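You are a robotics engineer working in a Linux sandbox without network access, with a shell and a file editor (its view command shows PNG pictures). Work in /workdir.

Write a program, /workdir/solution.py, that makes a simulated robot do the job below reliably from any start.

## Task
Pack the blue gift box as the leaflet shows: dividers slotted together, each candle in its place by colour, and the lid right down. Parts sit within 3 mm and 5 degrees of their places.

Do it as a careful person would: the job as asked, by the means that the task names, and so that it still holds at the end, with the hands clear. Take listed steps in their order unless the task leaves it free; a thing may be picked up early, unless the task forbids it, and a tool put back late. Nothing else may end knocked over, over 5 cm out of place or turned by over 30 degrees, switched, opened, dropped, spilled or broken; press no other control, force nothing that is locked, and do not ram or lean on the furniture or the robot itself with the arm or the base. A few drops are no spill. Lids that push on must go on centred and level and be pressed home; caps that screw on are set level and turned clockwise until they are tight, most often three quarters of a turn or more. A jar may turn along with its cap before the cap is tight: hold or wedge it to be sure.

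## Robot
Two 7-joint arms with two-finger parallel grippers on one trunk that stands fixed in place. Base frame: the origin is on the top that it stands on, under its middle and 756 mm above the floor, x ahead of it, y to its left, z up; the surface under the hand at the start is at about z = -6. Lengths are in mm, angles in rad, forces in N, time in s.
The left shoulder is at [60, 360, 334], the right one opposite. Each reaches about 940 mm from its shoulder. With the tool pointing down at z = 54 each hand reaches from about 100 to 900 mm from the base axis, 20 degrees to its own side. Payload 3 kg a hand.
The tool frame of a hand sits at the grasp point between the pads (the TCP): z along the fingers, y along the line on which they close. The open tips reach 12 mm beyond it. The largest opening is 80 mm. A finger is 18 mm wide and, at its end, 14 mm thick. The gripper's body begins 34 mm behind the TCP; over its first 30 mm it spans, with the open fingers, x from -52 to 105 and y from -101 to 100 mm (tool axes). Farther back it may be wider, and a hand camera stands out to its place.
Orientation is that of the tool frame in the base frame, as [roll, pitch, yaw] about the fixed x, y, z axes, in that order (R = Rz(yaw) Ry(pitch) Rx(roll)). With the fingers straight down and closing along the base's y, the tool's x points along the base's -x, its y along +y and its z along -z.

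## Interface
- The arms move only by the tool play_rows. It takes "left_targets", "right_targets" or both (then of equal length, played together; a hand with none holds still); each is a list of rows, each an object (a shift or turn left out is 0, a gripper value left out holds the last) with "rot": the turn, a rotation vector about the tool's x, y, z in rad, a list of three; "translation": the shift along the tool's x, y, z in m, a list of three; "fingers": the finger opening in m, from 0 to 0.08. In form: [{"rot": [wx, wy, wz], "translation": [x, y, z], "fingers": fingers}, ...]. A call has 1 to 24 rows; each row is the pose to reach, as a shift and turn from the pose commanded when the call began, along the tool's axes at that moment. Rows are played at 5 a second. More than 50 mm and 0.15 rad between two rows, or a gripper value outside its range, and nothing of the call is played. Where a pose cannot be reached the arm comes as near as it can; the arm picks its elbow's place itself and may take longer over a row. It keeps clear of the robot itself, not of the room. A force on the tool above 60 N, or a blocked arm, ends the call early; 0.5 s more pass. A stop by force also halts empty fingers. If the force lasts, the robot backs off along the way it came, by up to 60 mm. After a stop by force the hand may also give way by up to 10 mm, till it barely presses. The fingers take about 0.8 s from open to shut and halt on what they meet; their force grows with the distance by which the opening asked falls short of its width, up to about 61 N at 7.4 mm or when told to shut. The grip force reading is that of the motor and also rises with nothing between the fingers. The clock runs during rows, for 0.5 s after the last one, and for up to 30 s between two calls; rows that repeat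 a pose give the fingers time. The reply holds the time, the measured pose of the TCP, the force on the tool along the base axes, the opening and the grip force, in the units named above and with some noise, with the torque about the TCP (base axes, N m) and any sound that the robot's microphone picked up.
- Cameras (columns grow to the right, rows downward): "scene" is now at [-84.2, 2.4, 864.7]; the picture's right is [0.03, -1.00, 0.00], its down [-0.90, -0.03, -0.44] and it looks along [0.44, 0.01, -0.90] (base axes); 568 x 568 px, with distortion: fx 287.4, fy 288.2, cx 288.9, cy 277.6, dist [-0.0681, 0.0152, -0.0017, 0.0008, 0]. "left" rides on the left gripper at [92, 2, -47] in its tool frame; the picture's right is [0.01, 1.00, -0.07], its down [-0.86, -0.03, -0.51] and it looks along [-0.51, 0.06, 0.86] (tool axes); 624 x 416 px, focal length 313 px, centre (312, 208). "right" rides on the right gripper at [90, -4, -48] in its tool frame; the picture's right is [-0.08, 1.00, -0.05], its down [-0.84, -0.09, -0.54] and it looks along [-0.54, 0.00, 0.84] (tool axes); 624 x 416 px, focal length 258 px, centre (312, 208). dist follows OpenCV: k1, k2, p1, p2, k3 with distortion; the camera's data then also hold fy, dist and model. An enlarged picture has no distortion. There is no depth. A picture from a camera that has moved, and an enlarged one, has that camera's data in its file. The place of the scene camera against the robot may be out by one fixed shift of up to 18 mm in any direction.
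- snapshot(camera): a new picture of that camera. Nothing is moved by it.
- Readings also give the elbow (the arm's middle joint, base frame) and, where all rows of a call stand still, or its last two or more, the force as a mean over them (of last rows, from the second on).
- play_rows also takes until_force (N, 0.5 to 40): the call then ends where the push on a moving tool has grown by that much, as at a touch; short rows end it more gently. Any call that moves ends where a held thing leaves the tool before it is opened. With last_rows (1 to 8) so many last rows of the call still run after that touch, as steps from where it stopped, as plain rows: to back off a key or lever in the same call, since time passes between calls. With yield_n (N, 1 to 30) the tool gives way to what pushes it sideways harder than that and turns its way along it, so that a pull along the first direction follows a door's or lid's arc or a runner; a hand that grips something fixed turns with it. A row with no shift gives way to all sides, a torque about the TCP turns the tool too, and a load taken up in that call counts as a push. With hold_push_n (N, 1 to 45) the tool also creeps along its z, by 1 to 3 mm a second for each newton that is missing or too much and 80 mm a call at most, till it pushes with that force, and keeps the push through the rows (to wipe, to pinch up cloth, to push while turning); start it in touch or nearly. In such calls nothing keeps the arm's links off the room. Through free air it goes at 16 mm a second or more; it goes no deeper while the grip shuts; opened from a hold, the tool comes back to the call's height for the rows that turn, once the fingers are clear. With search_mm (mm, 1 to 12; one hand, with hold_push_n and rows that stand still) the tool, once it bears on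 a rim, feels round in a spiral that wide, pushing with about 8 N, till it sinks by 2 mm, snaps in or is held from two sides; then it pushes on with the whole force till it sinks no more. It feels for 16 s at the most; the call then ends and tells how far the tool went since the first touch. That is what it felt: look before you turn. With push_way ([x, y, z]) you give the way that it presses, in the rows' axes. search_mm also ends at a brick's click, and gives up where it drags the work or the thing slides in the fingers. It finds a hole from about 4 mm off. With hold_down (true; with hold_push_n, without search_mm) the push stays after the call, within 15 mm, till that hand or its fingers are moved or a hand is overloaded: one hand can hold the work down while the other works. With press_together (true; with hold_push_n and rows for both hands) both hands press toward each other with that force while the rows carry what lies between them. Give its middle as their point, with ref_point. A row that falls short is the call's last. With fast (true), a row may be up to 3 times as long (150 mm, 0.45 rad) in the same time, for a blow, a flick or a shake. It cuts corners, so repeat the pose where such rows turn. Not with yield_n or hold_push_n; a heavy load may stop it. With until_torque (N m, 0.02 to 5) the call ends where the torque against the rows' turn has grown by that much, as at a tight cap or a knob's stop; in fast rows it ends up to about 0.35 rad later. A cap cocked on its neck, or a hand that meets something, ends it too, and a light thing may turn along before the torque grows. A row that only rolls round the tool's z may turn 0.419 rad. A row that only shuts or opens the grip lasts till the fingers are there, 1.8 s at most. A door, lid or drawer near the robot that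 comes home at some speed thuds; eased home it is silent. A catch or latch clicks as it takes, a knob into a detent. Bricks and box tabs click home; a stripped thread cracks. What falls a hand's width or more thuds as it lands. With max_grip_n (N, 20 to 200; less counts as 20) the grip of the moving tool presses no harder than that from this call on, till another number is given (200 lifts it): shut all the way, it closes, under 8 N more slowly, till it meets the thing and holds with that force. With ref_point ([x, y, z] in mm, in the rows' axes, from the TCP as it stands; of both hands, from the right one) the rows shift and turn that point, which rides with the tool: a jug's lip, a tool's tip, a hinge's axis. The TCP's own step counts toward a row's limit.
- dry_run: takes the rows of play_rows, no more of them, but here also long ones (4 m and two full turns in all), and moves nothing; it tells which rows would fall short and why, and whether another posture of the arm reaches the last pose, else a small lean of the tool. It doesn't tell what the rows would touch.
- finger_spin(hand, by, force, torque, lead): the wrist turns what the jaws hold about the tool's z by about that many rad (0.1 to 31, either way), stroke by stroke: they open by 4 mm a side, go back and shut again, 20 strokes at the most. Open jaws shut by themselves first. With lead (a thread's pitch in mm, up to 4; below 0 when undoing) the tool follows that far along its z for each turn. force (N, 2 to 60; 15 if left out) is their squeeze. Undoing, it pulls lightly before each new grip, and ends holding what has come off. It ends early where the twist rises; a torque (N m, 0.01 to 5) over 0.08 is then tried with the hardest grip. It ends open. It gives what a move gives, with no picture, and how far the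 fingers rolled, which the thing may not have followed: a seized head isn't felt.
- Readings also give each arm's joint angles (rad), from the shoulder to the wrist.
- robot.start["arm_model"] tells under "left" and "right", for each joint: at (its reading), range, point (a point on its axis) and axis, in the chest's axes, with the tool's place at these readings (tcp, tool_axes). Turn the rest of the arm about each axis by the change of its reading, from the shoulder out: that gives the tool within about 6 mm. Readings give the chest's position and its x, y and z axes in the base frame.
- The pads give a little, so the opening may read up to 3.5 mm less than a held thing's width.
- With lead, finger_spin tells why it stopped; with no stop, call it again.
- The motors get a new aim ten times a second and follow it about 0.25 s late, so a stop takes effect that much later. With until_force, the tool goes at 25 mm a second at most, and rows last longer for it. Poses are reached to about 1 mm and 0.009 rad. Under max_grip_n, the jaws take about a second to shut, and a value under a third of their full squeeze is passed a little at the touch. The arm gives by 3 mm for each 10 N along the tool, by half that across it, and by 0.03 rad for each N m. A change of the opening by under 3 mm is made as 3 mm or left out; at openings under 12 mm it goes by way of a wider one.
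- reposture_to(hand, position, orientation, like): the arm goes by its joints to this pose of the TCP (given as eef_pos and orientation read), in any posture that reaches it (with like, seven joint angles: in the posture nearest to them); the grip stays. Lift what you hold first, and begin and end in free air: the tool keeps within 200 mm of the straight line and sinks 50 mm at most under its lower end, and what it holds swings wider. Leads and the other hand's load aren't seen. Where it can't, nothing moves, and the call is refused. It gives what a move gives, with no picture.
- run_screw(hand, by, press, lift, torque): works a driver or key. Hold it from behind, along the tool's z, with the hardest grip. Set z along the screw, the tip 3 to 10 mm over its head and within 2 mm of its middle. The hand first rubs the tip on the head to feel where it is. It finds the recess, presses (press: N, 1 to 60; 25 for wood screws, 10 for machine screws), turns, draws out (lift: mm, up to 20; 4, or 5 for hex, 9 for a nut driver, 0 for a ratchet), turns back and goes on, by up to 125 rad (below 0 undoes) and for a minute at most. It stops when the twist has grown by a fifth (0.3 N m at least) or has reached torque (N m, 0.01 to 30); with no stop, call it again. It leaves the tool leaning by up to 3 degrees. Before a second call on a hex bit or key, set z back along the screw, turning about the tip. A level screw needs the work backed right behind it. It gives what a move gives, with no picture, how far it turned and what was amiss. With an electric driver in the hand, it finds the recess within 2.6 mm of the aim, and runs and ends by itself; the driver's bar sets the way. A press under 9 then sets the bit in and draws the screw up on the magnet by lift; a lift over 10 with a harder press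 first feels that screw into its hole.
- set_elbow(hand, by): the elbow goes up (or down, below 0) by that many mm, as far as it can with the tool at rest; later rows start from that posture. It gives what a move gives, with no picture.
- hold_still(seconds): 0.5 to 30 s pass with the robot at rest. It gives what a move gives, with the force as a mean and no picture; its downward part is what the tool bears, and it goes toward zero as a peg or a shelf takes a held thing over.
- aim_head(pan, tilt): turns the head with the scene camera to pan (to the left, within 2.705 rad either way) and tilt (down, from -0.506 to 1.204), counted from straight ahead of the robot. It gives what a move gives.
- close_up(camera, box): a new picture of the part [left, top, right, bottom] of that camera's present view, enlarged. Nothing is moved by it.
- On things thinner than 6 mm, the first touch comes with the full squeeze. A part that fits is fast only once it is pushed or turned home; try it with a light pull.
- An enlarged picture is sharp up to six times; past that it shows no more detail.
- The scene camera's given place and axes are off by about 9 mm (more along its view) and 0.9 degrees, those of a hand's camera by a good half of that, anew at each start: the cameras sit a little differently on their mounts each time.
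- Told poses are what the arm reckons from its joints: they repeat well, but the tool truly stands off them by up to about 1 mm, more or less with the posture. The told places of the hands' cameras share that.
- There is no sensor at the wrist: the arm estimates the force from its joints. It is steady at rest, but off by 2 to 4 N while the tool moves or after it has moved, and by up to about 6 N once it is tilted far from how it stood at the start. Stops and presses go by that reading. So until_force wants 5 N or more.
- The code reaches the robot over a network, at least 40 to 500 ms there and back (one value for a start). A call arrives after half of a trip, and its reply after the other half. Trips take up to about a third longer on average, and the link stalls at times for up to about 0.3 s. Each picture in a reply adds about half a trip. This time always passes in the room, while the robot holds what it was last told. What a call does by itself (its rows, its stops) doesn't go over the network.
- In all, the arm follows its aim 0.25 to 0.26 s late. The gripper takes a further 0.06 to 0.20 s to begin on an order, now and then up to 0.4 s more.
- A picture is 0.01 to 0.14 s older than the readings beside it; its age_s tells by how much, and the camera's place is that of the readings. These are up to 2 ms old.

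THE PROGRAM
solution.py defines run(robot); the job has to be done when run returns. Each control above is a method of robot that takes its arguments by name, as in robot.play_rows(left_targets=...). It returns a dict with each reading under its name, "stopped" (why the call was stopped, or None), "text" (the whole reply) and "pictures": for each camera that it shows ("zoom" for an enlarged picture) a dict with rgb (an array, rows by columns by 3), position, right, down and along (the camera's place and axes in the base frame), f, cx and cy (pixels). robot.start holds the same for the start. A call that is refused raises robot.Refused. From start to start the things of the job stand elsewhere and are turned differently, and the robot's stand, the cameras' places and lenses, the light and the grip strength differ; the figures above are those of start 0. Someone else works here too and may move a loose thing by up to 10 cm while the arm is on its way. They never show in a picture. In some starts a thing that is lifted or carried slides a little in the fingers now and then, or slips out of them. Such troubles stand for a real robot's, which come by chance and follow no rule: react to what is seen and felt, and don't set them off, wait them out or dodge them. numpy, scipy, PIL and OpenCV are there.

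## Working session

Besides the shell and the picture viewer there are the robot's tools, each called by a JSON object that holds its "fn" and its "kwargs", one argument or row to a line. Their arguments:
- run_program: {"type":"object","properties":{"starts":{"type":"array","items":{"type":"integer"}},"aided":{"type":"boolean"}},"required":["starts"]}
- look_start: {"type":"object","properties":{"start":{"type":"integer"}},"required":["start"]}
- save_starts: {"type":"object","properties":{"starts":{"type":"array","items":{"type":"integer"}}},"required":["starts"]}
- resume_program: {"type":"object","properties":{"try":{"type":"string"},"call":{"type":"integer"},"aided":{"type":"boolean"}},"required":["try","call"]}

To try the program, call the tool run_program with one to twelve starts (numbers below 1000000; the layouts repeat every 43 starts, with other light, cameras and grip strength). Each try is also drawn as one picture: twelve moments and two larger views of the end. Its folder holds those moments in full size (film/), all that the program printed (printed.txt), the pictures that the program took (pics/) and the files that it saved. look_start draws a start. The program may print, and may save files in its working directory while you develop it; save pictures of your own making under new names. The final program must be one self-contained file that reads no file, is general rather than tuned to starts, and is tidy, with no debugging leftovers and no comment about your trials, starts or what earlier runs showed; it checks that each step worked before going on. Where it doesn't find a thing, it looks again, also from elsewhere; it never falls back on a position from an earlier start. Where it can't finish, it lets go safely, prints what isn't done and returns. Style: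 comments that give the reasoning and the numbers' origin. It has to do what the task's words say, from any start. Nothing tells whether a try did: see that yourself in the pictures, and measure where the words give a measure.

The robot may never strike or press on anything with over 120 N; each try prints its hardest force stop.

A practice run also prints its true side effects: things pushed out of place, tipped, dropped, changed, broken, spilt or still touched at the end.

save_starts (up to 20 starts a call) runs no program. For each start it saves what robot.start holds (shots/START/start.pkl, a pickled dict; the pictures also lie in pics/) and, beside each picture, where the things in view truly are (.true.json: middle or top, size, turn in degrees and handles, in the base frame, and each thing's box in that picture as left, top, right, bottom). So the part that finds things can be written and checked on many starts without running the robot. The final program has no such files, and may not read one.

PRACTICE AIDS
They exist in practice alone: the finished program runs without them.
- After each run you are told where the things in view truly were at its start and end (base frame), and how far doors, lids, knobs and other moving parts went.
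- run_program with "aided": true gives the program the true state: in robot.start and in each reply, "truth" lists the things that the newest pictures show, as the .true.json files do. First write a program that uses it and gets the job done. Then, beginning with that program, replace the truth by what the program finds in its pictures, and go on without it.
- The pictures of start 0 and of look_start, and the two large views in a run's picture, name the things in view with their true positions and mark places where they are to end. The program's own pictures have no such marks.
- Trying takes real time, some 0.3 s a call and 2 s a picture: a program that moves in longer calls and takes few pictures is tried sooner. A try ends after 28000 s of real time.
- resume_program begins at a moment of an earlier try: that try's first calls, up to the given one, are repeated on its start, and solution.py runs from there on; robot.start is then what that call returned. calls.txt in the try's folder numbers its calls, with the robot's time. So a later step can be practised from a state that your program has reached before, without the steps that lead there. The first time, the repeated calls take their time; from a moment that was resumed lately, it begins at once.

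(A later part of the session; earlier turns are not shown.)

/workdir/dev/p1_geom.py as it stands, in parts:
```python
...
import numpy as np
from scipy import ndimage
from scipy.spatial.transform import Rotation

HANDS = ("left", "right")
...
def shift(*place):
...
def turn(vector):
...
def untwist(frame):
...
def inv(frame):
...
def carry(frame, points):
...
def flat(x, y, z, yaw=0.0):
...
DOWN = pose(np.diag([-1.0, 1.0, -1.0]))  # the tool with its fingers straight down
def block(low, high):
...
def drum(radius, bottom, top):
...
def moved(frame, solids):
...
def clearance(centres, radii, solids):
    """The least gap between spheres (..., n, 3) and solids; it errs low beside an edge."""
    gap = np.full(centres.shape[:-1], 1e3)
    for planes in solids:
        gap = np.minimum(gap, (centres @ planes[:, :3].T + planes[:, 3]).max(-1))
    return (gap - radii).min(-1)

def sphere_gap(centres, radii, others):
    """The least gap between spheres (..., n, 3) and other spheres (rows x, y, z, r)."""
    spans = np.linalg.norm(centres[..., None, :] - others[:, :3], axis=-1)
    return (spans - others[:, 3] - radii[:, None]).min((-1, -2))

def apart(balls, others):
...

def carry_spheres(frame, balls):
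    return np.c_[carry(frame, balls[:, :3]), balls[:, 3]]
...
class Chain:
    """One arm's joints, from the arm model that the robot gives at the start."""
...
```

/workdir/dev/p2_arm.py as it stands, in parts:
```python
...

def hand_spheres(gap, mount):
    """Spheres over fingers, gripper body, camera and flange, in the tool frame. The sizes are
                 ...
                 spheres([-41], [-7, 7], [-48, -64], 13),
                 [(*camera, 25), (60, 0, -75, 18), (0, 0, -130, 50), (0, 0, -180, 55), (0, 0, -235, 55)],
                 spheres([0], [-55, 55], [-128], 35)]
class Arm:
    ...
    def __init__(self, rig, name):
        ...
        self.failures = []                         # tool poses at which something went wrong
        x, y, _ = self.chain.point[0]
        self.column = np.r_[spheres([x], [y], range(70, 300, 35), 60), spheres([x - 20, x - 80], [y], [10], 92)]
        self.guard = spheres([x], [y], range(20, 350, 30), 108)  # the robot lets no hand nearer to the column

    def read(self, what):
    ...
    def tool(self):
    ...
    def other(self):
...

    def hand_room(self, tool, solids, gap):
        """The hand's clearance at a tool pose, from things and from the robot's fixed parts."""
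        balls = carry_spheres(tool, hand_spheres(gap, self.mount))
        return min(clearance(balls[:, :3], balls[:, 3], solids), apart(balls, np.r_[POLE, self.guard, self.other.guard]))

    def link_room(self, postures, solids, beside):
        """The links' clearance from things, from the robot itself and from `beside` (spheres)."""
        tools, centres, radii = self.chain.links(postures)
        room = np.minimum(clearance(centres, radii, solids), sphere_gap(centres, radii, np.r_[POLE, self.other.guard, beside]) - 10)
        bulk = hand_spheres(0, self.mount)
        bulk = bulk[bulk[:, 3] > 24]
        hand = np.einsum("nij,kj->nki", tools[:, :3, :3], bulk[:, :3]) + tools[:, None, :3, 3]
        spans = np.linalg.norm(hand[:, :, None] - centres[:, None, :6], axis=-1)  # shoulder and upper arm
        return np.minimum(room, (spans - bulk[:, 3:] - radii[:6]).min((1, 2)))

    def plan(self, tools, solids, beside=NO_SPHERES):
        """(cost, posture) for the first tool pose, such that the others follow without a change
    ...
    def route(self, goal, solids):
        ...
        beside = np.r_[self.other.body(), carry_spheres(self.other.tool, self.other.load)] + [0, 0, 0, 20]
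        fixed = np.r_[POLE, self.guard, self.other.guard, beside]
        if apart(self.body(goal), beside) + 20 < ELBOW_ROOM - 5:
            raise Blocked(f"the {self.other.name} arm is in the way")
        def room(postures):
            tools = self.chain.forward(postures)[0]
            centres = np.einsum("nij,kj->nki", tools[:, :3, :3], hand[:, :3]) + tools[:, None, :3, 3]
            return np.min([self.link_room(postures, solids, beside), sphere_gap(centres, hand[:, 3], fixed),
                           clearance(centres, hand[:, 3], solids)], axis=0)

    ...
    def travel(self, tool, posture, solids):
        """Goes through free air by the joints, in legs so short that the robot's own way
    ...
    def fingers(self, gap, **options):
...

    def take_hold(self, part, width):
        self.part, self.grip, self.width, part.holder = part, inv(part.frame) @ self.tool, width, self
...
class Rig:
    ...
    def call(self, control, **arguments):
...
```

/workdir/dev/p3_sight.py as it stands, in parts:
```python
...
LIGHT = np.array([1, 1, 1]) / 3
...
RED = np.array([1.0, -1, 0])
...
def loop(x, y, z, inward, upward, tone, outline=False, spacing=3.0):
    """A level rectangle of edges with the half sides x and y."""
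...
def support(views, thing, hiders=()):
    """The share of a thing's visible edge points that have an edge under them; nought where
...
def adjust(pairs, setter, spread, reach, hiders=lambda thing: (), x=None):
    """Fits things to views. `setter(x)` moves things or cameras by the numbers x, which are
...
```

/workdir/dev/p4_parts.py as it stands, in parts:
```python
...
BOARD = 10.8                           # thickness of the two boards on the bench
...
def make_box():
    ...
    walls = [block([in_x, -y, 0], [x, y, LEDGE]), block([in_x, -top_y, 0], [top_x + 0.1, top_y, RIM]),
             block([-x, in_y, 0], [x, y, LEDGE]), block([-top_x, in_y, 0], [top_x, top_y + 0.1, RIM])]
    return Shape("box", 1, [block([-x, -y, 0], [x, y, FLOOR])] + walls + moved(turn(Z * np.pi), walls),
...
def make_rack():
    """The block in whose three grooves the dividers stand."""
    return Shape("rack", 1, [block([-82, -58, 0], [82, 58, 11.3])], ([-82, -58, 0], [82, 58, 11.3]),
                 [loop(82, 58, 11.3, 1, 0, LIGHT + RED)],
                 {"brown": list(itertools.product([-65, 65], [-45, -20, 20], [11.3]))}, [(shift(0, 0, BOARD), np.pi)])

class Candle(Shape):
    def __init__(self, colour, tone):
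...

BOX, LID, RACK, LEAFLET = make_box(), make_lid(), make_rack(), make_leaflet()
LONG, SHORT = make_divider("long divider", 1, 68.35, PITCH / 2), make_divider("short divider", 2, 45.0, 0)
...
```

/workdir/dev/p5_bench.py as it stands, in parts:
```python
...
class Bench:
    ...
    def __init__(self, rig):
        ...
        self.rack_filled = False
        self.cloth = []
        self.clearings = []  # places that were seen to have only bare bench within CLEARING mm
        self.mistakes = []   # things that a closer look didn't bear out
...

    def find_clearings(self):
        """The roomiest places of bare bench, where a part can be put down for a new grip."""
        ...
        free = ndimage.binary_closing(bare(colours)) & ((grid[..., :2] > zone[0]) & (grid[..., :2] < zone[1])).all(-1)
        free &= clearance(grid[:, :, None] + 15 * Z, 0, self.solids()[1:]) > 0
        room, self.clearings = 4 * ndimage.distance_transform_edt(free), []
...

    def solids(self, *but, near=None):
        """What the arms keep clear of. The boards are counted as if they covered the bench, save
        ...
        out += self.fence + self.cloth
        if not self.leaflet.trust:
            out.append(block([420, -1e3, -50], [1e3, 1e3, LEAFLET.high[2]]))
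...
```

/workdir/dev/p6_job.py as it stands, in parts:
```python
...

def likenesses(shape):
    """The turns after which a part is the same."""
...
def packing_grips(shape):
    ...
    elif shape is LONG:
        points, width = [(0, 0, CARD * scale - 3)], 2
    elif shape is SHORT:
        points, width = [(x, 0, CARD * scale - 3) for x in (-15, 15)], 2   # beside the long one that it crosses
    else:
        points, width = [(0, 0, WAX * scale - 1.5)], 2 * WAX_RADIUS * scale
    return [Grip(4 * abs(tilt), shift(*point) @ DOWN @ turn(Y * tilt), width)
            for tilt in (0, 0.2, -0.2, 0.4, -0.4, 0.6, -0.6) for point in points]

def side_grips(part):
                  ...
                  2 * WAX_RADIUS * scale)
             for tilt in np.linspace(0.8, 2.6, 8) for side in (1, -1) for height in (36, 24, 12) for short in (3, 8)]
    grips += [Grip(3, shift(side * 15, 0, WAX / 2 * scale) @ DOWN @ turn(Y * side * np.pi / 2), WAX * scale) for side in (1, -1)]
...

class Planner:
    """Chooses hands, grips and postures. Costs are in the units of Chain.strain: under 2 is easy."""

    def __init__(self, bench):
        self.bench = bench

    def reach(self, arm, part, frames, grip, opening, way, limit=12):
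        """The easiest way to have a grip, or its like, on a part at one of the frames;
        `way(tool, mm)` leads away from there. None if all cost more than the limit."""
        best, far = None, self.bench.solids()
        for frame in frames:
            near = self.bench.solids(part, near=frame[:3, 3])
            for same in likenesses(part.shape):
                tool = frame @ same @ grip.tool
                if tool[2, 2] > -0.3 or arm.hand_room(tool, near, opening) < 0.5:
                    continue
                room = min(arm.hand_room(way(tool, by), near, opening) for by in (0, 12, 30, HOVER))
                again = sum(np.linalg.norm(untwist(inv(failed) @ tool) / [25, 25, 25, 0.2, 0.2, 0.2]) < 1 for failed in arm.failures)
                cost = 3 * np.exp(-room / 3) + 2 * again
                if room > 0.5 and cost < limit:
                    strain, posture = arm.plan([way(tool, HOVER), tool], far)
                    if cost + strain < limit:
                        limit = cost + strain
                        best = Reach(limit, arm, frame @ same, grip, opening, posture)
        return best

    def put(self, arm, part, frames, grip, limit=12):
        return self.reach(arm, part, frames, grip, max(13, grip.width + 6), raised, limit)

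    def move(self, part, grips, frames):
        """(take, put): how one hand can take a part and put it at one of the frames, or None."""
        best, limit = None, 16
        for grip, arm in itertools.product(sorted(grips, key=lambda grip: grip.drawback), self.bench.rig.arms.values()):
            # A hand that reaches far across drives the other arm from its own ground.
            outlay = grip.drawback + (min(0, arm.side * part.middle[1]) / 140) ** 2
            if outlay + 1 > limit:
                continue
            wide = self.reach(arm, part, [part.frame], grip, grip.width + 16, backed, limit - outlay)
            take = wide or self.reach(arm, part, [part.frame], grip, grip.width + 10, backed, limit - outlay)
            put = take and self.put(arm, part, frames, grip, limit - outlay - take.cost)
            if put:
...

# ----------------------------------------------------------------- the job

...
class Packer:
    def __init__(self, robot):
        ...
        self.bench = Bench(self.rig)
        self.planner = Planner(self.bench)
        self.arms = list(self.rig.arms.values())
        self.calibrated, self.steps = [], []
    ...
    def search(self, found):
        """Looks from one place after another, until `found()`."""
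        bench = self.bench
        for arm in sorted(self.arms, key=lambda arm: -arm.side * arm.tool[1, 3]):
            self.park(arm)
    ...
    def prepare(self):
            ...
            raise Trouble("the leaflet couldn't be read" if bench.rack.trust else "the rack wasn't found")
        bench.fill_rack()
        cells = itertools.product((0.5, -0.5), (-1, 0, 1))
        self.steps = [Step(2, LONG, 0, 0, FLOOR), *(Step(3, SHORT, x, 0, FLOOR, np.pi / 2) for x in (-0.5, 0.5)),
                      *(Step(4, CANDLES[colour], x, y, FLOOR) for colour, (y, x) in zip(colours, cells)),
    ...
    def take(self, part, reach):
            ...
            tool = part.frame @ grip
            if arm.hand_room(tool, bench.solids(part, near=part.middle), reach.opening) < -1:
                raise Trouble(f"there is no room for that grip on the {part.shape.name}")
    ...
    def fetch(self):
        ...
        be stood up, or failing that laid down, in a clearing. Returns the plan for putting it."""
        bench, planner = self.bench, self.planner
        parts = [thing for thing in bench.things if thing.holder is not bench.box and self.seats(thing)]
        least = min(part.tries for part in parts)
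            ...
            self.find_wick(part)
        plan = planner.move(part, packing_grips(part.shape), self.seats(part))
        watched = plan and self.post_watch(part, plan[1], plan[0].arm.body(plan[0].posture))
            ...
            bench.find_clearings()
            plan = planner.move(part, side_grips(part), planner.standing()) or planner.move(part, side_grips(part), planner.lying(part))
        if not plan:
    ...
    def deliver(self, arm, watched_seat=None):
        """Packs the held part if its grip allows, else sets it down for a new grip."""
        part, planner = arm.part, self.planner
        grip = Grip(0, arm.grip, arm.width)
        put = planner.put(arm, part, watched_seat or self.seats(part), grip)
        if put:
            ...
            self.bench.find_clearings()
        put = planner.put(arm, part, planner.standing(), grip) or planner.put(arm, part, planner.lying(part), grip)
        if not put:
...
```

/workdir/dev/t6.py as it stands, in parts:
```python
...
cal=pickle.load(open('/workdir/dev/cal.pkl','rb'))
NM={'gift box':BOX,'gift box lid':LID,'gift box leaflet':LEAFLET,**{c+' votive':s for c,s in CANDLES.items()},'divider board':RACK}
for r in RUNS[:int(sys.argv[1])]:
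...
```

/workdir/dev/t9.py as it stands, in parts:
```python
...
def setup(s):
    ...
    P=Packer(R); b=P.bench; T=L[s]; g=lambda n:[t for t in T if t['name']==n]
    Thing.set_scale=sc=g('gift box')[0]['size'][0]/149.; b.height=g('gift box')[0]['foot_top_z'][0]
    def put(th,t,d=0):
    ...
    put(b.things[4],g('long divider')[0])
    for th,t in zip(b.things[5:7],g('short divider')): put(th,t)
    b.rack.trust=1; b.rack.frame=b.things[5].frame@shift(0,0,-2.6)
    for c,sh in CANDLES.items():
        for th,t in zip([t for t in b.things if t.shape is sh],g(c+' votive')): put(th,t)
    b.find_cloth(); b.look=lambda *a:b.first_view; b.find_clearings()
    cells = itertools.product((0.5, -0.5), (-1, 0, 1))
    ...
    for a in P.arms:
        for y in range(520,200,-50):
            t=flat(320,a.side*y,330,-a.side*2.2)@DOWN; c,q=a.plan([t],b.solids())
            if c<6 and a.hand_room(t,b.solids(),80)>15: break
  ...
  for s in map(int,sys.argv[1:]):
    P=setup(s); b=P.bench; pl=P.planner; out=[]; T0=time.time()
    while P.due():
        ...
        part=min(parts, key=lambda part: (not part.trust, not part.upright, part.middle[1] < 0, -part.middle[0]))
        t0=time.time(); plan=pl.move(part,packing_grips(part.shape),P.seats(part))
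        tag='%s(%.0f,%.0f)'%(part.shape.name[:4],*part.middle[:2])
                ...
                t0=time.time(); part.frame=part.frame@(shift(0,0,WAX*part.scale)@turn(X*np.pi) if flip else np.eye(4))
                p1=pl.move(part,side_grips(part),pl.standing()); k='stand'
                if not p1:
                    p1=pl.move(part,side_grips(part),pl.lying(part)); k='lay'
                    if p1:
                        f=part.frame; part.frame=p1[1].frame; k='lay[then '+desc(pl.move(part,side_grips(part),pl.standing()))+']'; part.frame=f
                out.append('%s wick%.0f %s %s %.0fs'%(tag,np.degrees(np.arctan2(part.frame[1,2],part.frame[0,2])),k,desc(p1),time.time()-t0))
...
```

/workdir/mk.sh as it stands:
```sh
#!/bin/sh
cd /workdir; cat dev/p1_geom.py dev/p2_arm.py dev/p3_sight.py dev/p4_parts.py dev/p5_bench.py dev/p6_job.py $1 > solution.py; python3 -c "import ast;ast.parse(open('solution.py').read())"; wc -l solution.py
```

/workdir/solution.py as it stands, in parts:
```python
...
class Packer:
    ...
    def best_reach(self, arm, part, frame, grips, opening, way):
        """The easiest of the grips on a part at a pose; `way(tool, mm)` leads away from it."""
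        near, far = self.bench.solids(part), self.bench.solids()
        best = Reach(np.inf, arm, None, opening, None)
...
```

```bash
cd /workdir && cat > dev/t10.py <<'EOF'
__name__='x'
exec(open('/workdir/dev/t9.py').read())
for s,xy in ((14,(170,-346)),(6,(138,-241)),(22,(160,-261)),(27,(187,-344)),(10,(188,-337))):
    P=setup(s); b=P.bench
    part=min(b.known(),key=lambda t:np.linalg.norm(t.middle[:2]-xy))
    for t in b.known(part):
        if isinstance(t.shape,Candle): t.trust=0
    near=b.solids(part)
    for arm in P.arms:
        rows=[]
        for g in side_grips(part)+packing_grips(part.shape):
            for same in likenesses(part.shape):
                t=part.frame@same@g.tool
                if t[2,2]>-.3: continue
                balls=carry_spheres(t,hand_spheres(g.width+10,arm.mount))
                r1=clearance(balls[:,:3],balls[:,3],near); r2=apart(balls,np.r_[POLE,arm.guard,arm.other.guard])
                if r1>0: rows.append((r2,r1,t,g))
        rows.sort(key=lambda r:-r[0])
        print(s,arm.name,len(rows),[('%.0f/%.0f/%.0f°/%.1f'%(r[0],r[1],np.degrees(np.arccos(-r[2][2,2])),arm.plan([backed(r[2],75),r[2]],b.solids())[0])) for r in rows[:8]])
print([(round(g.drawback,1),g.tool[:3,3].round().tolist(),round(np.arccos(-g.tool[2,2]),2)) for g in side_grips(part) if g.tool[0,3]>0])
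EOF
python3 dev/t10.py
```

```text
14 left 34 ['-26/3/15°/inf', '-38/3/15°/inf', '-38/2/44°/2.1', '-40/4/0°/inf', '-47/0/15°/1.4', '-50/2/44°/2.1', '-50/3/15°/inf', '-52/0/15°/inf']
14 right 34 ['-26/3/15°/8.3', '-38/3/15°/9.2', '-40/4/0°/inf', '-44/2/44°/3.3', '-47/0/15°/inf', '-50/3/15°/inf', '-52/0/15°/inf', '-52/11/0°/inf']
6 left 34 ['-5/2/44°/1.2', '-10/2/44°/1.2', '-15/2/29°/1.6', '-17/2/29°/1.7', '-19/3/15°/0.8', '-19/3/15°/1.4', '-27/2/29°/1.8', '-29/3/15°/0.9']
6 right 34 ['-1/2/44°/3.0', '-6/2/44°/3.4', '-11/2/29°/inf', '-16/2/29°/inf', '-19/3/15°/7.4', '-19/3/15°/7.5', '-27/2/29°/inf', '-29/3/15°/7.5']
22 left 34 ['-1/3/15°/1.0', '-7/2/44°/1.2', '-13/3/15°/1.1', '-15/2/44°/1.2', '-20/4/0°/0.8', '-23/2/30°/1.6', '-24/0/15°/1.9', '-24/0/15°/1.0']
22 right 34 ['-0/2/44°/2.7', '-1/3/15°/7.9', '-8/2/44°/3.1', '-13/3/15°/7.9', '-16/2/30°/inf', '-20/4/0°/inf', '-21/2/30°/inf', '-24/0/15°/8.1']
27 left 34 ['-9/4/15°/inf', '-17/3/44°/3.4', '-21/4/15°/inf', '-23/5/0°/inf', '-28/3/44°/2.7', '-30/1/15°/1.3', '-34/4/15°/inf', '-35/5/0°/inf']
27 right 34 ['-9/4/15°/8.5', '-18/3/44°/2.6', '-21/4/15°/8.4', '-23/5/0°/inf', '-30/1/15°/8.5', '-30/3/44°/3.0', '-34/4/15°/9.0', '-35/5/0°/inf']
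10 left 287 ['2/3/61°/inf', '1/1/61°/1.3', '-8/2/46°/inf', '-8/12/34°/inf', '-8/12/34°/2.1', '-9/9/46°/inf', '-10/12/23°/1.9', '-10/12/23°/inf']
10 right 287 ['5/1/61°/1.5', '2/3/61°/1.5', '-8/8/34°/inf', '-8/14/34°/inf', '-10/9/46°/4.4', '-10/15/23°/inf', '-10/9/23°/inf', '-10/2/46°/3.7']
[(1.3, [3.0, 0.0, 35.0], np.float64(0.8)), (1.9, [8.0, 0.0, 35.0], np.float64(0.8)), (1.1, [3.0, 0.0, 23.0], np.float64(0.8)), (1.7, [8.0, 0.0, 23.0], np.float64(0.8)), (1.3, [3.0, 0.0, 35.0], np.float64(1.06)), (1.9, [8.0, 0.0, 35.0], np.float64(1.06)), (1.1, [3.0, 0.0, 23.0], np.float64(1.06)), (1.7, [8.0, 0.0, 23.0], np.float64(1.06)), (2.3, [8.0, 0.0, 12.0], np.float64(1.06)), (1.3, [3.0, 0.0, 35.0], np.float64(1.31)), (1.9, [8.0, 0.0, 35.0], np.float64(1.31)), (1.1, [3.0, 0.0, 23.0], np.float64(1.31)), (1.7, [8.0, 0.0, 23.0], np.float64(1.31)), (1.7, [3.0, 0.0, 12.0], np.float64(1.31)), (2.3, [8.0, 0.0, 12.0], np.float64(1.31)), (1.3, [3.0, 0.0, 35.0], np.float64(1.57)), (1.9, [8.0, 0.0, 35.0], np.float64(1.57)), (1.1, [3.0, 0.0, 23.0], np.float64(1.57)), (1.7, [8.0, 0.0, 23.0], np.float64(1.57)), (1.7, [3.0, 0.0, 12.0], np.float64(1.57)), (2.3, [8.0, 0.0, 12.0], np.float64(1.57)), (1.3, [3.0, 0.0, 35.0], np.float64(1.83)), (1.9, [8.0, 0.0, 35.0], np.float64(1.83)), (1.1, [3.0, 0.0, 23.0], np.float64(1.83)), (1.7, [8.0, 0.0, 23.0], np.float64(1.83)), (1.7, [3.0, 0.0, 12.0], np.float64(1.83)), (2.3, [8.0, 0.0, 12.0], np.float64(1.83)), (1.3, [3.0, 0.0, 35.0], np.float64(2.09)), (1.9, [8.0, 0.0, 35.0], np.float64(2.09)), (1.1, [3.0, 0.0, 23.0], np.float64(2.09)), (1.7, [8.0, 0.0, 23.0], np.float64(2.09)), (1.7, [3.0, 0.0, 12.0], np.float64(2.09)), (2.3, [8.0, 0.0, 12.0], np.float64(2.09)), (1.1, [3.0, 0.0, 23.0], np.float64(2.34)), (1.7, [8.0, 0.0, 23.0], np.float64(2.34)), (1.7, [3.0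, 0.0, 12.0], np.float64(2.34)), (2.3, [8.0, 0.0, 12.0], np.float64(2.34)), (1.1, [3.0, 0.0, 23.0], np.float64(2.6)), (1.7, [8.0, 0.0, 23.0], np.float64(2.6)), (1.7, [3.0, 0.0, 12.0], np.float64(2.6)), (2.3, [8.0, 0.0, 12.0], np.float64(2.6)), (3, [15.0, 0.0, 24.0], np.float64(1.57))]
```

```bash
cd /workdir && cat > dev/t10.py <<'EOF'
__name__='x'
exec(open('/workdir/dev/t9.py').read())
P=setup(23); b=P.bench; pl=P.planner
part=min(b.known(),key=lambda t:np.linalg.norm(t.middle[:2]-(500,218)))
arm=P.arms[0]
for g in side_grips(part)[:16]:
    t=pl.reach(arm,part,[part.frame],g,55,backed); p=pl.put(arm,part,pl.standing(),g)
    fr=pl.standing()[1]
    print(g.tool[:3,3].round(),round(np.arccos(-g.tool[2,2]),2),t and round(t.cost,1),p and round(p.cost,1), max(arm.hand_room(fr@s@g.tool,b.solids(part,near=fr[:3,3]),45) for s in likenesses(part.shape)))
for s in range(0,31,3):
    T=L[s]; g=lambda n:[t for t in T if t['name']==n][0]
    sc=g('gift box')['size'][0]/149; d=g('divider board'); m=[t for t in T if t['name']=='short divider'][0]; l=g('lid board')
    print(s,round(sc,3),np.array(l['size'])/sc,l['centre'],l['yaw'],np.array(d['size'])/sc,carry(inv(flat(*m['centre'],np.radians(m['yaw']))),d['centre'])/sc)
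EOF
python3 dev/t10.py
cat > dev/probe1.py <<'EOF'

def run(robot):
    import re
    P = Packer(robot); rig = P.rig
    for arm in P.arms: P.withdraw(arm)
    for arm in P.arms: P.park(arm)
    arm = rig.arms['right']; c = np.array([60, -360., 0])
    for a, tilt, side in ((0.9, 0.8, 1), (0.9, 1.05, 1), (0.9, 0.8, -1), (0.2, 1.05, 1), (0.9, 1.3, 1)):
        way = np.array([np.cos(a), np.sin(a), 0])
        att = turn(Z * (a + np.pi * (side > 0))) @ DOWN @ turn(Y * -side * tilt)
        t = shift(*(c + way * 230 + Z * 150)) @ att
        cost, q = arm.plan([t, shift(*(c + way * 130 + Z * 20)) @ att], [])
        if q is None: print('no plan', a, tilt, side); continue
        arm.travel(t, q, [np.array([[0, 0, 1, -90.]]), block([520, -1e3, 0], [1e3, 1e3, 270])] if 0 else [np.array([[0, 0, 1, -90.]])]) if t[0,3]<260 else None
        for gap in (80, 50, 0):
            arm.fingers(gap); out = []
            for z in (10, 25, 50):
                tools = [shift(*(c + Z * z + way * d)) @ att for d in np.linspace(175, 60, 24)]
                rows = [untwist(inv(arm.aim) @ t) for t in tools]
                text = rig.call('dry_run', right_targets=[{'translation': (r[:3] / 1000).tolist(), 'rot': r[3:].tolist()} for r in rows])['text']
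                m = re.search(r'\(row (\d+): ([^;]*); short by ([\d.]+) mm', text)
                out.append((z, 175 - 5 * (int(m[1]) - 1) + float(m[3]), m[2][-12:]) if m else None)
            print(a, tilt, side, gap, out)
EOF
./mk.sh dev/probe1.py
```

```text
[ 3.  0. 36.] 0.8 None 0.8 11.08389233222334
[ 8.  0. 36.] 0.8 None 0.8 11.08389233222334
[ 3.  0. 24.] 0.8 None 1.5 4.069248496280149
[ 8.  0. 24.] 0.8 None 1.5 4.069248496280149
[-3.  0. 36.] 0.8 None None -30.18736555359384
[-8.  0. 36.] 0.8 None None -30.18736555359384
[-3.  0. 24.] 0.8 None None -42.10682864084215
[-8.  0. 24.] 0.8 None None -42.10682864084215
[ 3.  0. 36.] 1.06 None None -0.1653704230766273
[ 8.  0. 36.] 1.06 None None -0.1653704230766273
[ 3.  0. 24.] 1.06 None None -12.084833510324945
[ 8.  0. 24.] 1.06 None None -12.084833510324945
[ 8.  0. 12.] 1.06 None None -22.413076416777898
[-3.  0. 36.] 1.06 None None -57.70839062764932
[-8.  0. 36.] 1.06 5.6 None -57.70839062764932
[-3.  0. 24.] 1.06 None None -60.82785371489766
0 0.993 [269.81 266.79  11.07] [398.0, -295.0, -1.0] -82.0 [251.69 270.82  22.15] [  0.01 -38.47 -17.11]
3 1.007 [248.33 273.17  10.93] [390.0, -261.0, -4.0] -89.0 [251.31 270.19  21.85] [  0.   -38.74 -17.88]
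6 0.966 [277.31 289.72  11.38] [342.0, -294.0, 0.0] -87.0 [251.44 271.1   22.76] [ -0.24 -38.41 -17.59]
9 0.96 [278.2  278.2   11.46] [330.0, -169.0, 2.0] -93.0 [252.15 271.95  21.88] [ -0.37 -38.56 -17.71]
12 1.027 [251.25 257.1   10.71] [362.0, -185.0, 0.0] -89.0 [252.23 271.71  22.4 ] [  0.09 -39.26 -17.53]
15 0.96 [279.24 290.71  10.42] [334.0, -298.0, -2.0] -89.0 [252.15 271.95  21.88] [  0.92 -38.67 -17.71]
18 1.034 [266.07 257.36  11.61] [371.0, -263.0, 5.0] -91.0 [250.59 269.94  22.25] [  0.4  -38.52 -17.42]
21 0.973 [257.92 296.97  11.3 ] [326.0, -292.0, 5.0] -83.0 [250.73 270.26  22.61] [  0.14 -38.52 -18.5 ]
24 1.013 [259.52 275.3   10.85] [401.0, -245.0, -2.0] -84.0 [251.62 271.36  22.7 ] [ -0.47 -38.8  -18.75]
27 1.034 [239.95 279.62  10.64] [382.0, -286.0, 1.0] -90.0 [250.59 269.94  22.25] [ -0.36 -39.13 -18.38]
1774 solution.pyTraceback (most recent call last):
  File "/workdir/dev/t10.py", line 12, in <module>
    sc=g('gift box')['size'][0]/149; d=g('divider board'); m=[t for t in T if t['name']=='short divider'][0]; l=g('lid board')
                                                                                                                ~^^^^^^^^^^^^^
  File "/workdir/dev/t10.py", line 11, in <lambda>
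    T=L[s]; g=lambda n:[t for t in T if t['name']==n][0]
                       ~~~~~~~~~~~~~~~~~~~~~~~~~~~~~~^^^
IndexError: list index out of range
```

{"fn": "run_program", "kwargs": {
  "starts": [2],
  "aided": true
}}

```text
start 2: the program ran to its end; ended at 55 s after 70 calls; force stops 0; side effects: none; picture: runs/017_start2/film.png
truly, at the start (base frame, mm): gift box middle [381.0, 7.0, 16.0], turned 49.0 degrees; long divider middle [237.0, 282.0, 27.0], turned 110.0 degrees; short divider middle [278.0, 297.0, 27.0], turned 110.0 degrees; short divider middle [319.0, 311.0, 27.0], turned 110.0 degrees; cream votive middle [372.0, 346.0, 37.0], turned 91.0 degrees; purple votive middle [387.0, 226.0, 37.0], turned 48.0 degrees; yellow votive middle [306.0, -162.0, 36.0], turned 139.0 degrees; yellow votive middle [176.0, -241.0, 26.0], turned -102.0 degrees; purple votive middle [270.0, -214.0, 36.0], turned -49.0 degrees; cream votive middle [401.0, 424.0, 37.0], turned 79.0 degrees; gift box lid middle [407.0, -222.0, 40.0], turned -98.0 degrees; yellow t-shirt middle [600.0, 95.0, 44.0], its own corners (two of the hem, then the upper outer ends) [[500.0, 129.0, 0.0], [532.0, 113.0, 0.0], [507.0, 47.0, 29.0], [507.0, 61.0, 2.0]], the middle of its top edge [660.0, 78.0, 77.0], 12% lying open; gift box leaflet middle [637.0, -317.0, 131.0], turned -85.0 degrees; divider board middle [315.0, 309.0, 9.0], turned -70.0 degrees; lid board middle [381.0, -278.0, 3.0], turned -84.0 degrees
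truly, at the end (base frame, mm): gift box middle [381.0, 7.0, 16.0], turned 49.0 degrees; long divider middle [237.0, 282.0, 27.0], turned 110.0 degrees; short divider middle [278.0, 297.0, 27.0], turned 110.0 degrees; short divider middle [319.0, 311.0, 27.0], turned 110.0 degrees; cream votive middle [372.0, 346.0, 37.0], turned 91.0 degrees; purple votive middle [387.0, 226.0, 37.0], turned 48.0 degrees; yellow votive middle [176.0, -241.0, 26.0], turned -102.0 degrees; purple votive middle [270.0, -214.0, 36.0], turned -49.0 degrees; cream votive middle [401.0, 424.0, 37.0], turned 79.0 degrees; gift box lid middle [407.0, -222.0, 40.0], turned -98.0 degrees; lid board middle [381.0, -278.0, 3.0], turned -84.0 degrees; divider board middle [315.0, 309.0, 9.0], turned -70.0 degrees
0.9 0.8 1 80 [(10, 109.0, "robot's body"), (25, 109.0, "robot's body"), (50, 112.0, 'he shoulder)')]
0.9 0.8 1 50 [(10, 109.0, "robot's body"), (25, 109.0, "robot's body"), (50, 117.0, 'he shoulder)')]
0.9 0.8 1 0 [(10, 109.0, "robot's body"), (25, 109.0, "robot's body"), (50, 121.0, "robot's body")]
0.9 1.05 1 80 [(10, 92.0, "robot's body"), (25, 101.0, "robot's body"), (50, 112.0, "robot's body")]
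0.9 1.05 1 50 [(10, 92.0, "robot's body"), (25, 107.0, "robot's body"), (50, 117.0, "robot's body")]
0.9 1.05 1 0 [(10, 92.0, "robot's body"), (25, 110.0, "robot's body"), (50, 121.0, "robot's body")]
0.9 0.8 -1 80 [(10, 137.0, "robot's body"), (25, 137.0, "robot's body"), (50, 131.0, "robot's body")]
0.9 0.8 -1 50 [(10, 137.0, "robot's body"), (25, 137.0, "robot's body"), (50, 131.0, "robot's body")]
0.9 0.8 -1 0 [(10, 137.0, "robot's body"), (25, 137.0, "robot's body"), (50, 131.0, "robot's body")]
0.2 1.05 1 80 [(10, 91.0, "robot's body"), (25, 102.0, "robot's body"), (50, 113.0, "robot's body")]
0.2 1.05 1 50 [(10, 91.0, "robot's body"), (25, 106.0, "robot's body"), (50, 117.0, "robot's body")]
0.2 1.05 1 0 [(10, 91.0, "robot's body"), (25, 108.0, "robot's body"), (50, 119.0, "robot's body")]
0.9 1.3 1 80 [(10, 76.0, "robot's body"), (25, 105.0, "robot's body"), (50, 111.0, "robot's body")]
0.9 1.3 1 50 [(10, 76.0, "robot's body"), (25, 111.0, "robot's body"), (50, 116.0, "robot's body")]
0.9 1.3 1 0 [(10, 76.0, "robot's body"), (25, 114.0, "robot's body"), (50, 119.0, "robot's body")]
```

```bash
cd /workdir && python3 - <<'EOF'
p='dev/p1_geom.py'; s=open(p).read()
s=s.replace('''def carry_spheres(frame, balls):''','''def swept(frames, balls):
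    """The centres of spheres at each of several frames, and their radii."""
    frames = np.asarray(frames)
    return balls[:, :3] @ np.swapaxes(frames[..., :3, :3], -1, -2) + frames[..., None, :3, 3], balls[:, 3]


def carry_spheres(frame, balls):''')
s=s.replace('''    spans = np.linalg.norm(centres[..., None, :] - others[:, :3], axis=-1)
    return (spans - others[:, 3] - radii[:, None]).min((-1, -2))''','''    spans = cdist(centres.reshape(-1, 3), others[:, :3]) - others[:, 3]
    return (spans.min(1).reshape(centres.shape[:-1]) - radii).min(-1)''')
s=s.replace("from scipy import ndimage\n","from scipy import ndimage\nfrom scipy.spatial.distance import cdist\n")
s=s.replace('''    gap = np.full(centres.shape[:-1], 1e3)
    for planes in solids:
        gap = np.minimum(gap, (centres @ planes[:, :3].T + planes[:, 3]).max(-1))
    return (gap - radii).min(-1)''','''    points = centres.reshape(-1, 3).T
    gap = np.full(points.shape[1], 1e3)
    for planes in solids:
        gap = np.minimum(gap, (planes[:, :3] @ points + planes[:, 3:]).max(0))
    return (gap.reshape(centres.shape[:-1]) - radii).min(-1)''')
open(p,'w').write(s)

p='dev/p2_arm.py'; s=open(p).read()
s=s.replace("def hand_spheres(gap, mount):","def hand_spheres(gap, mount, camera_radius=25):").replace("[(*camera, 25),","[(*camera, camera_radius),")
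s=s.replace('''        self.guard = spheres([x], [y], range(20, 350, 30), 108)  # the robot lets no hand nearer to the column
''','''        self.guard = drum(105, 25, 400) @ shift(-x, -y, 0)  # round the column: the robot lets no hand in
''')
s=s.replace('''    def hand_room(self, tool, solids, gap):
        """The hand's clearance at a tool pose, from things and from the robot's fixed parts."""
        balls = carry_spheres(tool, hand_spheres(gap, self.mount))
        return min(clearance(balls[:, :3], balls[:, 3], solids), apart(balls, np.r_[POLE, self.guard, self.other.guard]))''','''    def hand_room(self, tools, solids, gap):
        """The hand's clearance at tool poses, from things and from the robot's fixed parts. The
        robot's own guard takes the camera to be smaller than it is."""
        hand = swept(tools, hand_spheres(gap, self.mount))
        return np.min([clearance(*hand, solids), sphere_gap(*hand, POLE),
                       clearance(*swept(tools, hand_spheres(gap, self.mount, 9)), [self.guard, self.other.guard])], axis=0)''')
s=s.replace('''        room = np.minimum(clearance(centres, radii, solids), sphere_gap(centres, radii, np.r_[POLE, self.other.guard, beside]) - 10)
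        bulk = hand_spheres(0, self.mount)
        bulk = bulk[bulk[:, 3] > 24]
        hand = np.einsum("nij,kj->nki", tools[:, :3, :3], bulk[:, :3]) + tools[:, None, :3, 3]
        spans = np.linalg.norm(hand[:, :, None] - centres[:, None, :6], axis=-1)  # shoulder and upper arm
        return np.minimum(room, (spans - bulk[:, 3:] - radii[:6]).min((1, 2)))''','''        room = np.minimum(clearance(centres, radii, solids + [self.other.guard]), sphere_gap(centres, radii, np.r_[POLE, beside]) - 10)
        hand, sizes = swept(tools, self.bulk)
        spans = np.linalg.norm(hand[:, :, None] - centres[:, None, :6], axis=-1)  # shoulder and upper arm
        return np.minimum(room, (spans - sizes[:, None] - radii[:6]).min((1, 2)))''')
s=s.replace('''        x, y, _ = self.chain.point[0]
''','''        self.bulk = np.array([ball for ball in hand_spheres(0, self.mount) if ball[3] > 24])
        x, y, _ = self.chain.point[0]
''')
s=s.replace('''        fixed = np.r_[POLE, self.guard, self.other.guard, beside]
''','')
s=s.replace('''            centres = np.einsum("nij,kj->nki", tools[:, :3, :3], hand[:, :3]) + tools[:, None, :3, 3]
            return np.min([self.link_room(postures, solids, beside), sphere_gap(centres, hand[:, 3], fixed),
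                           clearance(centres, hand[:, 3], solids)], axis=0)''','''            return np.min([self.link_room(postures, solids, beside), sphere_gap(*swept(tools, hand), beside),
                           clearance(*swept(tools, hand), solids), self.hand_room(tools, [], self.gap)], axis=0)''')
open(p,'w').write(s)

p='dev/p4_parts.py'; s=open(p).read()
s=s.replace('''block([-top_x, in_y, 0], [top_x, top_y + 0.1, RIM])]''','''block([-top_x, in_y, 0], [top_x, top_y + 0.1, RIM]),
             block([64.5, -4.5, 0], [in_x, 4.5, RIM])]  # the pair of ribs that guides the long divider''')
s=s.replace('''    """The block in whose three grooves the dividers stand."""
    return Shape("rack", 1, [block([-82, -58, 0], [82, 58, 11.3])], ([-82, -58, 0], [82, 58, 11.3]),
                 [loop(82, 58, 11.3, 1, 0, LIGHT + RED)],''','''    """The block in whose three grooves the dividers stand, on the near half of a dark board."""
    bounds = [-82, -58, 0], [82, 58, 11.3]
    return Shape("rack", 1, [block(*bounds), block([-128, -177, -BOARD], [128, 100, 0])], bounds,
                 [loop(82, 58, 11.3, 1, 0, LIGHT + RED)],''')
s=s.replace('''class Candle(Shape):''','''def make_board():
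    """The pale wooden board that the lid lies on. Its sides may each be a tenth longer or shorter."""
    return Shape("board", 1, [], ([-136, -133, 0], [136, 133, BOARD]), [loop(136, 133, BOARD, 1, 0, RED / 2, spacing=8)],
                 {}, [(turn(Z * -0.5), 1.0)])


class Candle(Shape):''')
s=s.replace("BOX, LID, RACK, LEAFLET = make_box(), make_lid(), make_rack(), make_leaflet()","BOX, LID, RACK, LID_BOARD, LEAFLET = make_box(), make_lid(), make_rack(), make_board(), make_leaflet()")
open(p,'w').write(s)

p='dev/p5_bench.py'; s=open(p).read()
a=s.index("    def solids(self, *but, near=None):"); b=s.index("        if not self.leaflet.trust:")
s=s[:a]+'''    def solids(self, *but):
        """What the arms keep clear of. Until the boards are found, they may be anywhere."""
        standing = [thing for thing in self.known(*but) if not isinstance(thing.holder, Arm)]
        ground = self.height + (1 if self.board and self.rack.trust else BOARD)
        out = [np.array([[0, 0, 1, -ground]]), *self.board, *self.fence, *self.cloth]
'''+s[b:]
s=s.replace("        self.cloth = []\n        self.clearings","        self.cloth, self.board = [], []\n        self.clearings")
s=s.replace('''    def find_clearings(self):''','''    def find_board(self):
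        """Finds the outline of the board under the lid, starting from the middle of the wood round it."""
        view = self.look("scene", margin([self.lid.middle], 260))
        grid, colours = self.plan_view(view)
        wood = np.float32(colours @ RED > 0.2) * (np.linalg.norm(grid - self.lid.middle, axis=-1) < 260)
        share = cv2.blur(wood, (68, 68))
        middle, best = grid[share > 0.95 * share.max()].mean(0), LIKELY
        for yaw in (-0.2, 0, 0.2):
            board = Thing(LID_BOARD, flat(*middle))

            def setter(x):
                board.frame = flat(*middle) @ flat(x[0], x[1], 0, yaw + x[2]) @ np.diag([1 + x[3], 1 + x[4], 1, 1])

            adjust([(view, board)], setter, [40, 40, 0.2, 0.1, 0.1], 35, lambda _: self.hiders())
            trust = support([view], board, self.hiders()) or 0
            if trust > best:
                best, self.board = trust, [block([-139, -136, 0], [139, 136, BOARD + 1]) @ np.linalg.inv(board.frame)]

    def find_clearings(self):''')
s=s.replace("self.solids()[1:]) > 0","self.solids()[1:]) > 0").replace("clearance(grid[:, :, None] + 15 * Z, 0,","clearance(grid[:, :, None] + 8 * Z, 0,")
open(p,'w').write(s)

p='dev/p6_job.py'; s=open(p).read()
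a=s.index("class Planner:"); b=s.index("# ----------------------------------------------------------------- the job")
s=s[:a]+'''class Planner:
    """Chooses hand, grip and postures for a part. Costs are as in Chain.strain: under 2 is easy."""

    def __init__(self, bench, part):
        self.bench, self.part = bench, part
        self.others, self.all = bench.solids(part), bench.solids()

    def reach(self, arm, frames, grip, opening, way, limit):
        """The easiest way to have a grip, or its like, on the part at one of the frames;
        `way(tool, mm)` leads away from there. None if all cost more than the limit."""
        frames = np.array([frame @ same for frame in frames for same in likenesses(self.part.shape)]).reshape(-1, 4, 4)
        frames = frames[(frames @ grip.tool)[:, 2, 2] < -0.2]
        rooms = np.full(len(frames), np.inf)
        for by in (0, 12, 30, HOVER):
            if len(frames):
                rooms = np.minimum(rooms, arm.hand_room(way(frames @ grip.tool, by), self.others, opening))
                frames, rooms = frames[rooms > 0.5], rooms[rooms > 0.5]
        best = None
        for frame, room in zip(frames, rooms):
            tool = frame @ grip.tool
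            cost = 3 * np.exp(-room / 3) + 2 * arm.failures_near(tool)
            if cost + 0.3 < limit:
                strain, posture = arm.plan([way(tool, HOVER), tool], self.all)
                if cost + strain < limit:
                    limit = cost + strain
                    best = Reach(limit, arm, frame, grip, opening, posture)
        return best

    def take(self, arm, grip, limit):
        return (self.reach(arm, [self.part.frame], grip, grip.width + 16, backed, limit)
                or self.reach(arm, [self.part.frame], grip, grip.width + 10, backed, limit))

    def put(self, arm, grip, frames, limit=12):
        return self.reach(arm, frames, grip, max(13, grip.width + 6), raised, limit)

    def move(self, grips, frames):
        """(take, put): how one hand can take the part and put it at one of the frames, or None."""
        best, limit = None, 20
        for grip, arm in itertools.product(sorted(grips, key=lambda grip: grip.drawback), self.bench.rig.arms.values()):
            # A hand that reaches far across drives the other arm from its own ground.
            outlay = grip.drawback + (min(0, arm.side * self.part.middle[1]) / 140) ** 2
            take = outlay + 1.5 < limit and self.take(arm, grip, limit - outlay - 1)
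            put = take and self.put(arm, grip, frames, limit - outlay - take.cost)
            if put:
                best, limit = (take, put), outlay + take.cost + put.cost
        return best

    def standing(self):
        return [flat(*place) for place in self.bench.clearings]

    def lying(self):
        """Frames for a candle lying in a clearing, its wick away from the robot or to a side."""
        rest = shift(-WAX / 2 * self.part.scale, 0, WAX_RADIUS * self.part.scale) @ turn(Y * np.pi / 2)
        return [flat(*place, yaw) @ rest for place in self.bench.clearings for yaw in (-1.6, -0.8, 0, 0.8, 1.6)]


'''+s[b:]
s=s.replace('''        points, width = [(0, 0, CARD * scale - 3)], 2
''','''        points, width = [(x * scale, 0, CARD * scale - 3) for x in (0, -42, 42, -52, 52)], 2
''')
s=s.replace("for x in (-15, 15)], 2   # beside","for x in (-15, 15, -27, 27)], 2   # beside")
s=s.replace('''    return [Grip(4 * abs(tilt), shift(*point) @ DOWN @ turn(Y * tilt), width)
            for tilt in (0, 0.2, -0.2, 0.4, -0.4, 0.6, -0.6) for point in points]''','''    return [Grip(4 * abs(tilt) + abs(point[0]) / 25, shift(*point) @ DOWN @ turn(Y * tilt), width)
            for tilt in np.linspace(-1, 1, 11) for point in points]''')
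s=s.replace("for tilt in np.linspace(0.8, 2.6, 8) for side in (1, -1) for height in (36, 24, 12) for short in (3, 8)]","for tilt in np.pi / 2 + np.linspace(-0.92, 0.92, 9) for side in (1, -1) for height in (42, 34, 24, 14, 6) for short in (3, 8)]")
s=s.replace("def likenesses(shape):","@functools.cache\ndef likenesses(shape):")
s=s.replace("        self.planner = Planner(self.bench)\n","")
s=s.replace("bench.solids(part, near=part.middle)","bench.solids(part)")
s=s.replace("        bench, planner = self.bench, self.planner\n","        bench = self.bench\n")
s=s.replace("        plan = planner.move(part, packing_grips(part.shape), self.seats(part))","        planner = Planner(bench, part)\n        plan = planner.move(packing_grips(part.shape), self.seats(part))")
s=s.replace("planner.move(part, side_grips(part), planner.standing()) or planner.move(part, side_grips(part), planner.lying(part))","planner.move(side_grips(part), planner.standing()) or planner.move(side_grips(part), planner.lying())")
s=s.replace('''        part, planner = arm.part, self.planner
        grip = Grip(0, arm.grip, arm.width)
        put = planner.put(arm, part, watched_seat or self.seats(part), grip)''','''        part, planner, grip = arm.part, Planner(self.bench, arm.part), Grip(0, arm.grip, arm.width)
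        put = planner.put(arm, grip, watched_seat or self.seats(part))''')
s=s.replace("planner.put(arm, part, planner.standing(), grip) or planner.put(arm, part, planner.lying(part), grip)","planner.put(arm, grip, planner.standing()) or planner.put(arm, grip, planner.lying())")
s=s.replace("        bench.fill_rack()\n","        bench.fill_rack()\n        bench.find_board()\n")
open(p,'w').write(s)

p='dev/p2_arm.py'; s=open(p).read()
s=s.replace('''    def take_hold(self''','''    def failures_near(self, tool):
        return sum(np.linalg.norm(untwist(inv(failed) @ tool) / [25, 25, 25, 0.2, 0.2, 0.2]) < 1 for failed in self.failures)

    def take_hold(self''')
open(p,'w').write(s)

p='dev/t9.py'; s=open(p).read()
s=s.replace("b=P.bench; pl=P.planner;","b=P.bench;").replace("t0=time.time(); plan=pl.move(part,","t0=time.time(); pl=Planner(b,part); plan=pl.move(")
s=s.replace("desc(pl.move(part,side","desc(Planner(b,part).move(side").replace("pl.move(part,side","pl.move(side").replace("pl.lying(part)","pl.lying()")
s=s.replace("    b.find_cloth();","    for t in g('lid board'): b.board=moved(flat(*t['centre'],np.radians(t['yaw'])),[block(-np.array(t['size'])/2-[3,3,1],np.array(t['size'])/2+[3,3,1])])\n    b.find_cloth();")
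s=s.replace("for y in range(520,200,-50):\n            t=flat(320,a.side*y,330,","for z,y in itertools.product((330,480),range(520,200,-50)):\n            t=flat(320,a.side*y,z,")
s=s.replace("    b.rack.trust=1; b.rack.frame=b.things[5].frame@shift(0,0,-2.6)","    b.rack.trust=1; b.rack.frame=b.things[5].frame@shift(0,0,-2.6); b.fill_rack()\n    if not b.leaflet.trust: b.leaflet.trust=1; b.leaflet.frame=flat(640,-300,0,-1.57)")
open(p,'w').write(s)
EOF
export OMP_NUM_THREADS=1 OPENBLAS_NUM_THREADS=1; (timeout 550 python3 dev/t9.py 0 5 6 8 12 > /tmp/a.txt 2>&1 &  timeout 550 python3 dev/t9.py 14 22 27 10 23 > /tmp/b.txt 2>&1; wait); cat /tmp/a.txt /tmp/b.txt
```

```text
0 14s [[168, -96], [460, -60], [144, 72]] 
    shor(305,257) l d1.9 take 3.3(11°) put 1.5(11°) w2
    crea(256,-405) r d1.6 take 5.1(23°) put 3.1(23°) w39
    yell(235,-329) l d0.0 take 2.1(0°) put 2.6(0°) w39
5 37s [[200, 32], [164, -88], [136, 136]] 
    yell(220,-307) r d4.0 take 1.4(57°) put 2.3(57°) w40
    purp(198,-406) r d4.0 take 1.5(57°) put 5.9(57°) w40
    yell(589,243) wick-22 stand l d1.8 take 2.8(30°) put 1.5(64°) w40 2s
    yell(589,243) wick158 stand r d1.8 take 4.7(30°) put 1.5(64°) w40 3s
    crea(563,366) wick72 stand l d1.2 take 1.0(26°) put 1.5(64°) w40 2s
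    crea(563,366) wick-108 lay[then r d2.2 take 2.5(54°) put 1.7(37°) w40] l d1.1 take 0.7(13°) put 1.4(13°) w40 10s
    crea(175,-206) wick175 lay[then l d1.6 take 1.4(26°) put 1.1(64°) w40] r d1.1 take 2.9(40°) put 1.2(40°) w40 10s
    crea(175,-206) wick-5 stand r d2.2 take 3.9(30°) put 1.0(64°) w40 3s
6 39s [[164, 140], [148, -60], [432, -48]] 
    long(252,357) l d4.8 take 3.0(46°) put 1.7(46°) w2
    shor(336,365) l d2.2 take 3.2(23°) put 2.7(23°) w2
    shor(294,361) l d1.4 take 6.5(11°) put 1.9(11°) w2
    crea(219,-327) r d3.2 take 2.4(46°) put 2.7(46°) w38
    purp(286,195) wick-85 stand r d2.2 take 6.0(53°) put 1.6(37°) w38 4s
    purp(286,195) wick95 lay[then r d1.6 take 2.4(26°) put 1.1(64°) w38] l d1.1 take 1.5(40°) put 1.4(40°) w38 12s
    yell(138,-241) wick1 lay[then r d1.6 take 2.1(53°) put 1.6(37°) w38] r d2.2 take 3.9(42°) put 1.0(40°) w38 7s
    yell(138,-241) wick-179 lay[then r d1.6 take 2.4(26°) put 1.1(64°) w38] l d1.6 take 2.4(40°) put 1.5(40°) w38 7s
8 30s [[240, -368], [388, 28], [136, 100]] 
    long(249,443) l d4.0 take 3.1(34°) put 1.3(34°) w2
    shor(333,441) l d1.9 take 3.4(11°) put 2.2(11°) w2
    shor(291,442) l d2.2 take 5.1(23°) put 3.1(23°) w2
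    yell(158,-104) l d0.8 take 0.8(11°) put 6.8(11°) w37
    crea(113,-225) wick0 stand r d1.6 take 2.5(50°) put 2.1(50°) w37 2s
    crea(515,464) wick177 lay[then l d2.2 take 0.7(26°) put 1.2(64°) w37] l d1.1 take 1.1(0°) put 0.9(0°) w37 6s
    crea(515,464) wick-3 lay[then l d2.2 take 0.7(26°) put 1.2(64°) w37] l d1.1 take 0.9(13°) put 0.9(13°) w37 6s
12 16s [[152, 168], [144, -136], [404, -408]] 
    long(235,410) l d2.9 take 7.9(11°) put 2.1(11°) w2
    shor(323,420) l d2.7 take 2.6(23°) put 1.4(23°) w2
    shor(279,415) l d1.9 take 6.9(11°) put 1.3(11°) w2
    crea(245,-361) wick-85 lay NONE 1s
    crea(245,-361) wick95 lay NONE 1s
14 10s [[180, -120], [188, 56], [148, 172]] 
    crea(257,-274) l d0.0 take 0.7(0°) put 2.0(0°) w38
    purp(200,-435) r d0.8 take 9.6(11°) put 2.5(11°) w38
    yell(170,-346) wick-1 lay NONE 1s
    yell(170,-346) wick179 lay NONE 1s
22 22s [[432, -16], [148, 132], [140, -96]] 
    long(220,347) wick0 lay NONE 0s
    shor(308,349) l d3.5 take 3.4(34°) put 2.5(34°) w2
    shor(264,348) r d1.9 take 1.3(11°) put 1.0(11°) w2
    purp(160,-261) wick-177 lay[then NONE] r d1.7 take 4.5(42°) put 0.9(40°) w40 4s
    purp(160,-261) wick3 lay[then r d2.2 take 1.9(53°) put 1.7(37°) w40] r d1.6 take 3.6(40°) put 1.2(40°) w40 5s
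27 29s [[192, 64], [196, -64], [132, 168]] 
    long(281,318) r d0.0 take 1.2(0°) put 0.9(0°) w2
    shor(325,312) l d2.7 take 3.1(23°) put 1.6(23°) w2
    crea(252,-273) l d0.0 take 0.7(0°) put 1.9(0°) w40
    purp(480,483) wick-96 stand l d2.2 take 3.2(30°) put 1.0(64°) w40 2s
    purp(480,483) wick84 lay[then l d2.2 take 1.7(26°) put 1.0(64°) w40] l d1.1 take 0.8(0°) put 1.0(0°) w40 9s
    yell(187,-344) wick177 lay[then l d1.6 take 1.2(26°) put 1.0(64°) w40] r d2.6 take 3.9(42°) put 1.0(40°) w40 6s
    yell(187,-344) wick-3 stand l d2.2 take 2.6(30°) put 1.0(64°) w40 1s
10 17s [[144, 84], [168, -40], [444, -48]] 
    long(254,306) r d1.6 take 1.3(0°) put 0.7(0°) w2
    shor(338,302) l d1.9 take 3.3(11°) put 1.6(11°) w2
    shor(296,304) r d0.6 take 1.3(0°) put 1.6(0°) w2
    yell(188,-337) wick0 stand r d1.2 take 3.1(50°) put 1.0(50°) w38 1s
23 31s [[436, -140], [140, -132], [480, 404]] 
    yell(247,333) l d3.2 take 1.5(46°) put 3.0(46°) w39
    yell(279,-383) r d2.4 take 1.9(34°) put 3.1(34°) w39
    crea(247,-476) r d2.4 take 1.5(34°) put 2.9(34°) w39
    crea(500,218) wick-170 stand l d2.2 take 5.0(30°) put 0.9(64°) w39 4s
    crea(500,218) wick10 stand l d1.8 take 2.2(30°) put 1.5(64°) w39 3s
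    purp(225,-189) wick93 lay[then NONE] l d1.1 take 1.1(0°) put 0.9(0°) w39 10s
    purp(225,-189) wick-87 stand l d2.2 take 4.2(30°) put 0.9(64°) w39 4s
```

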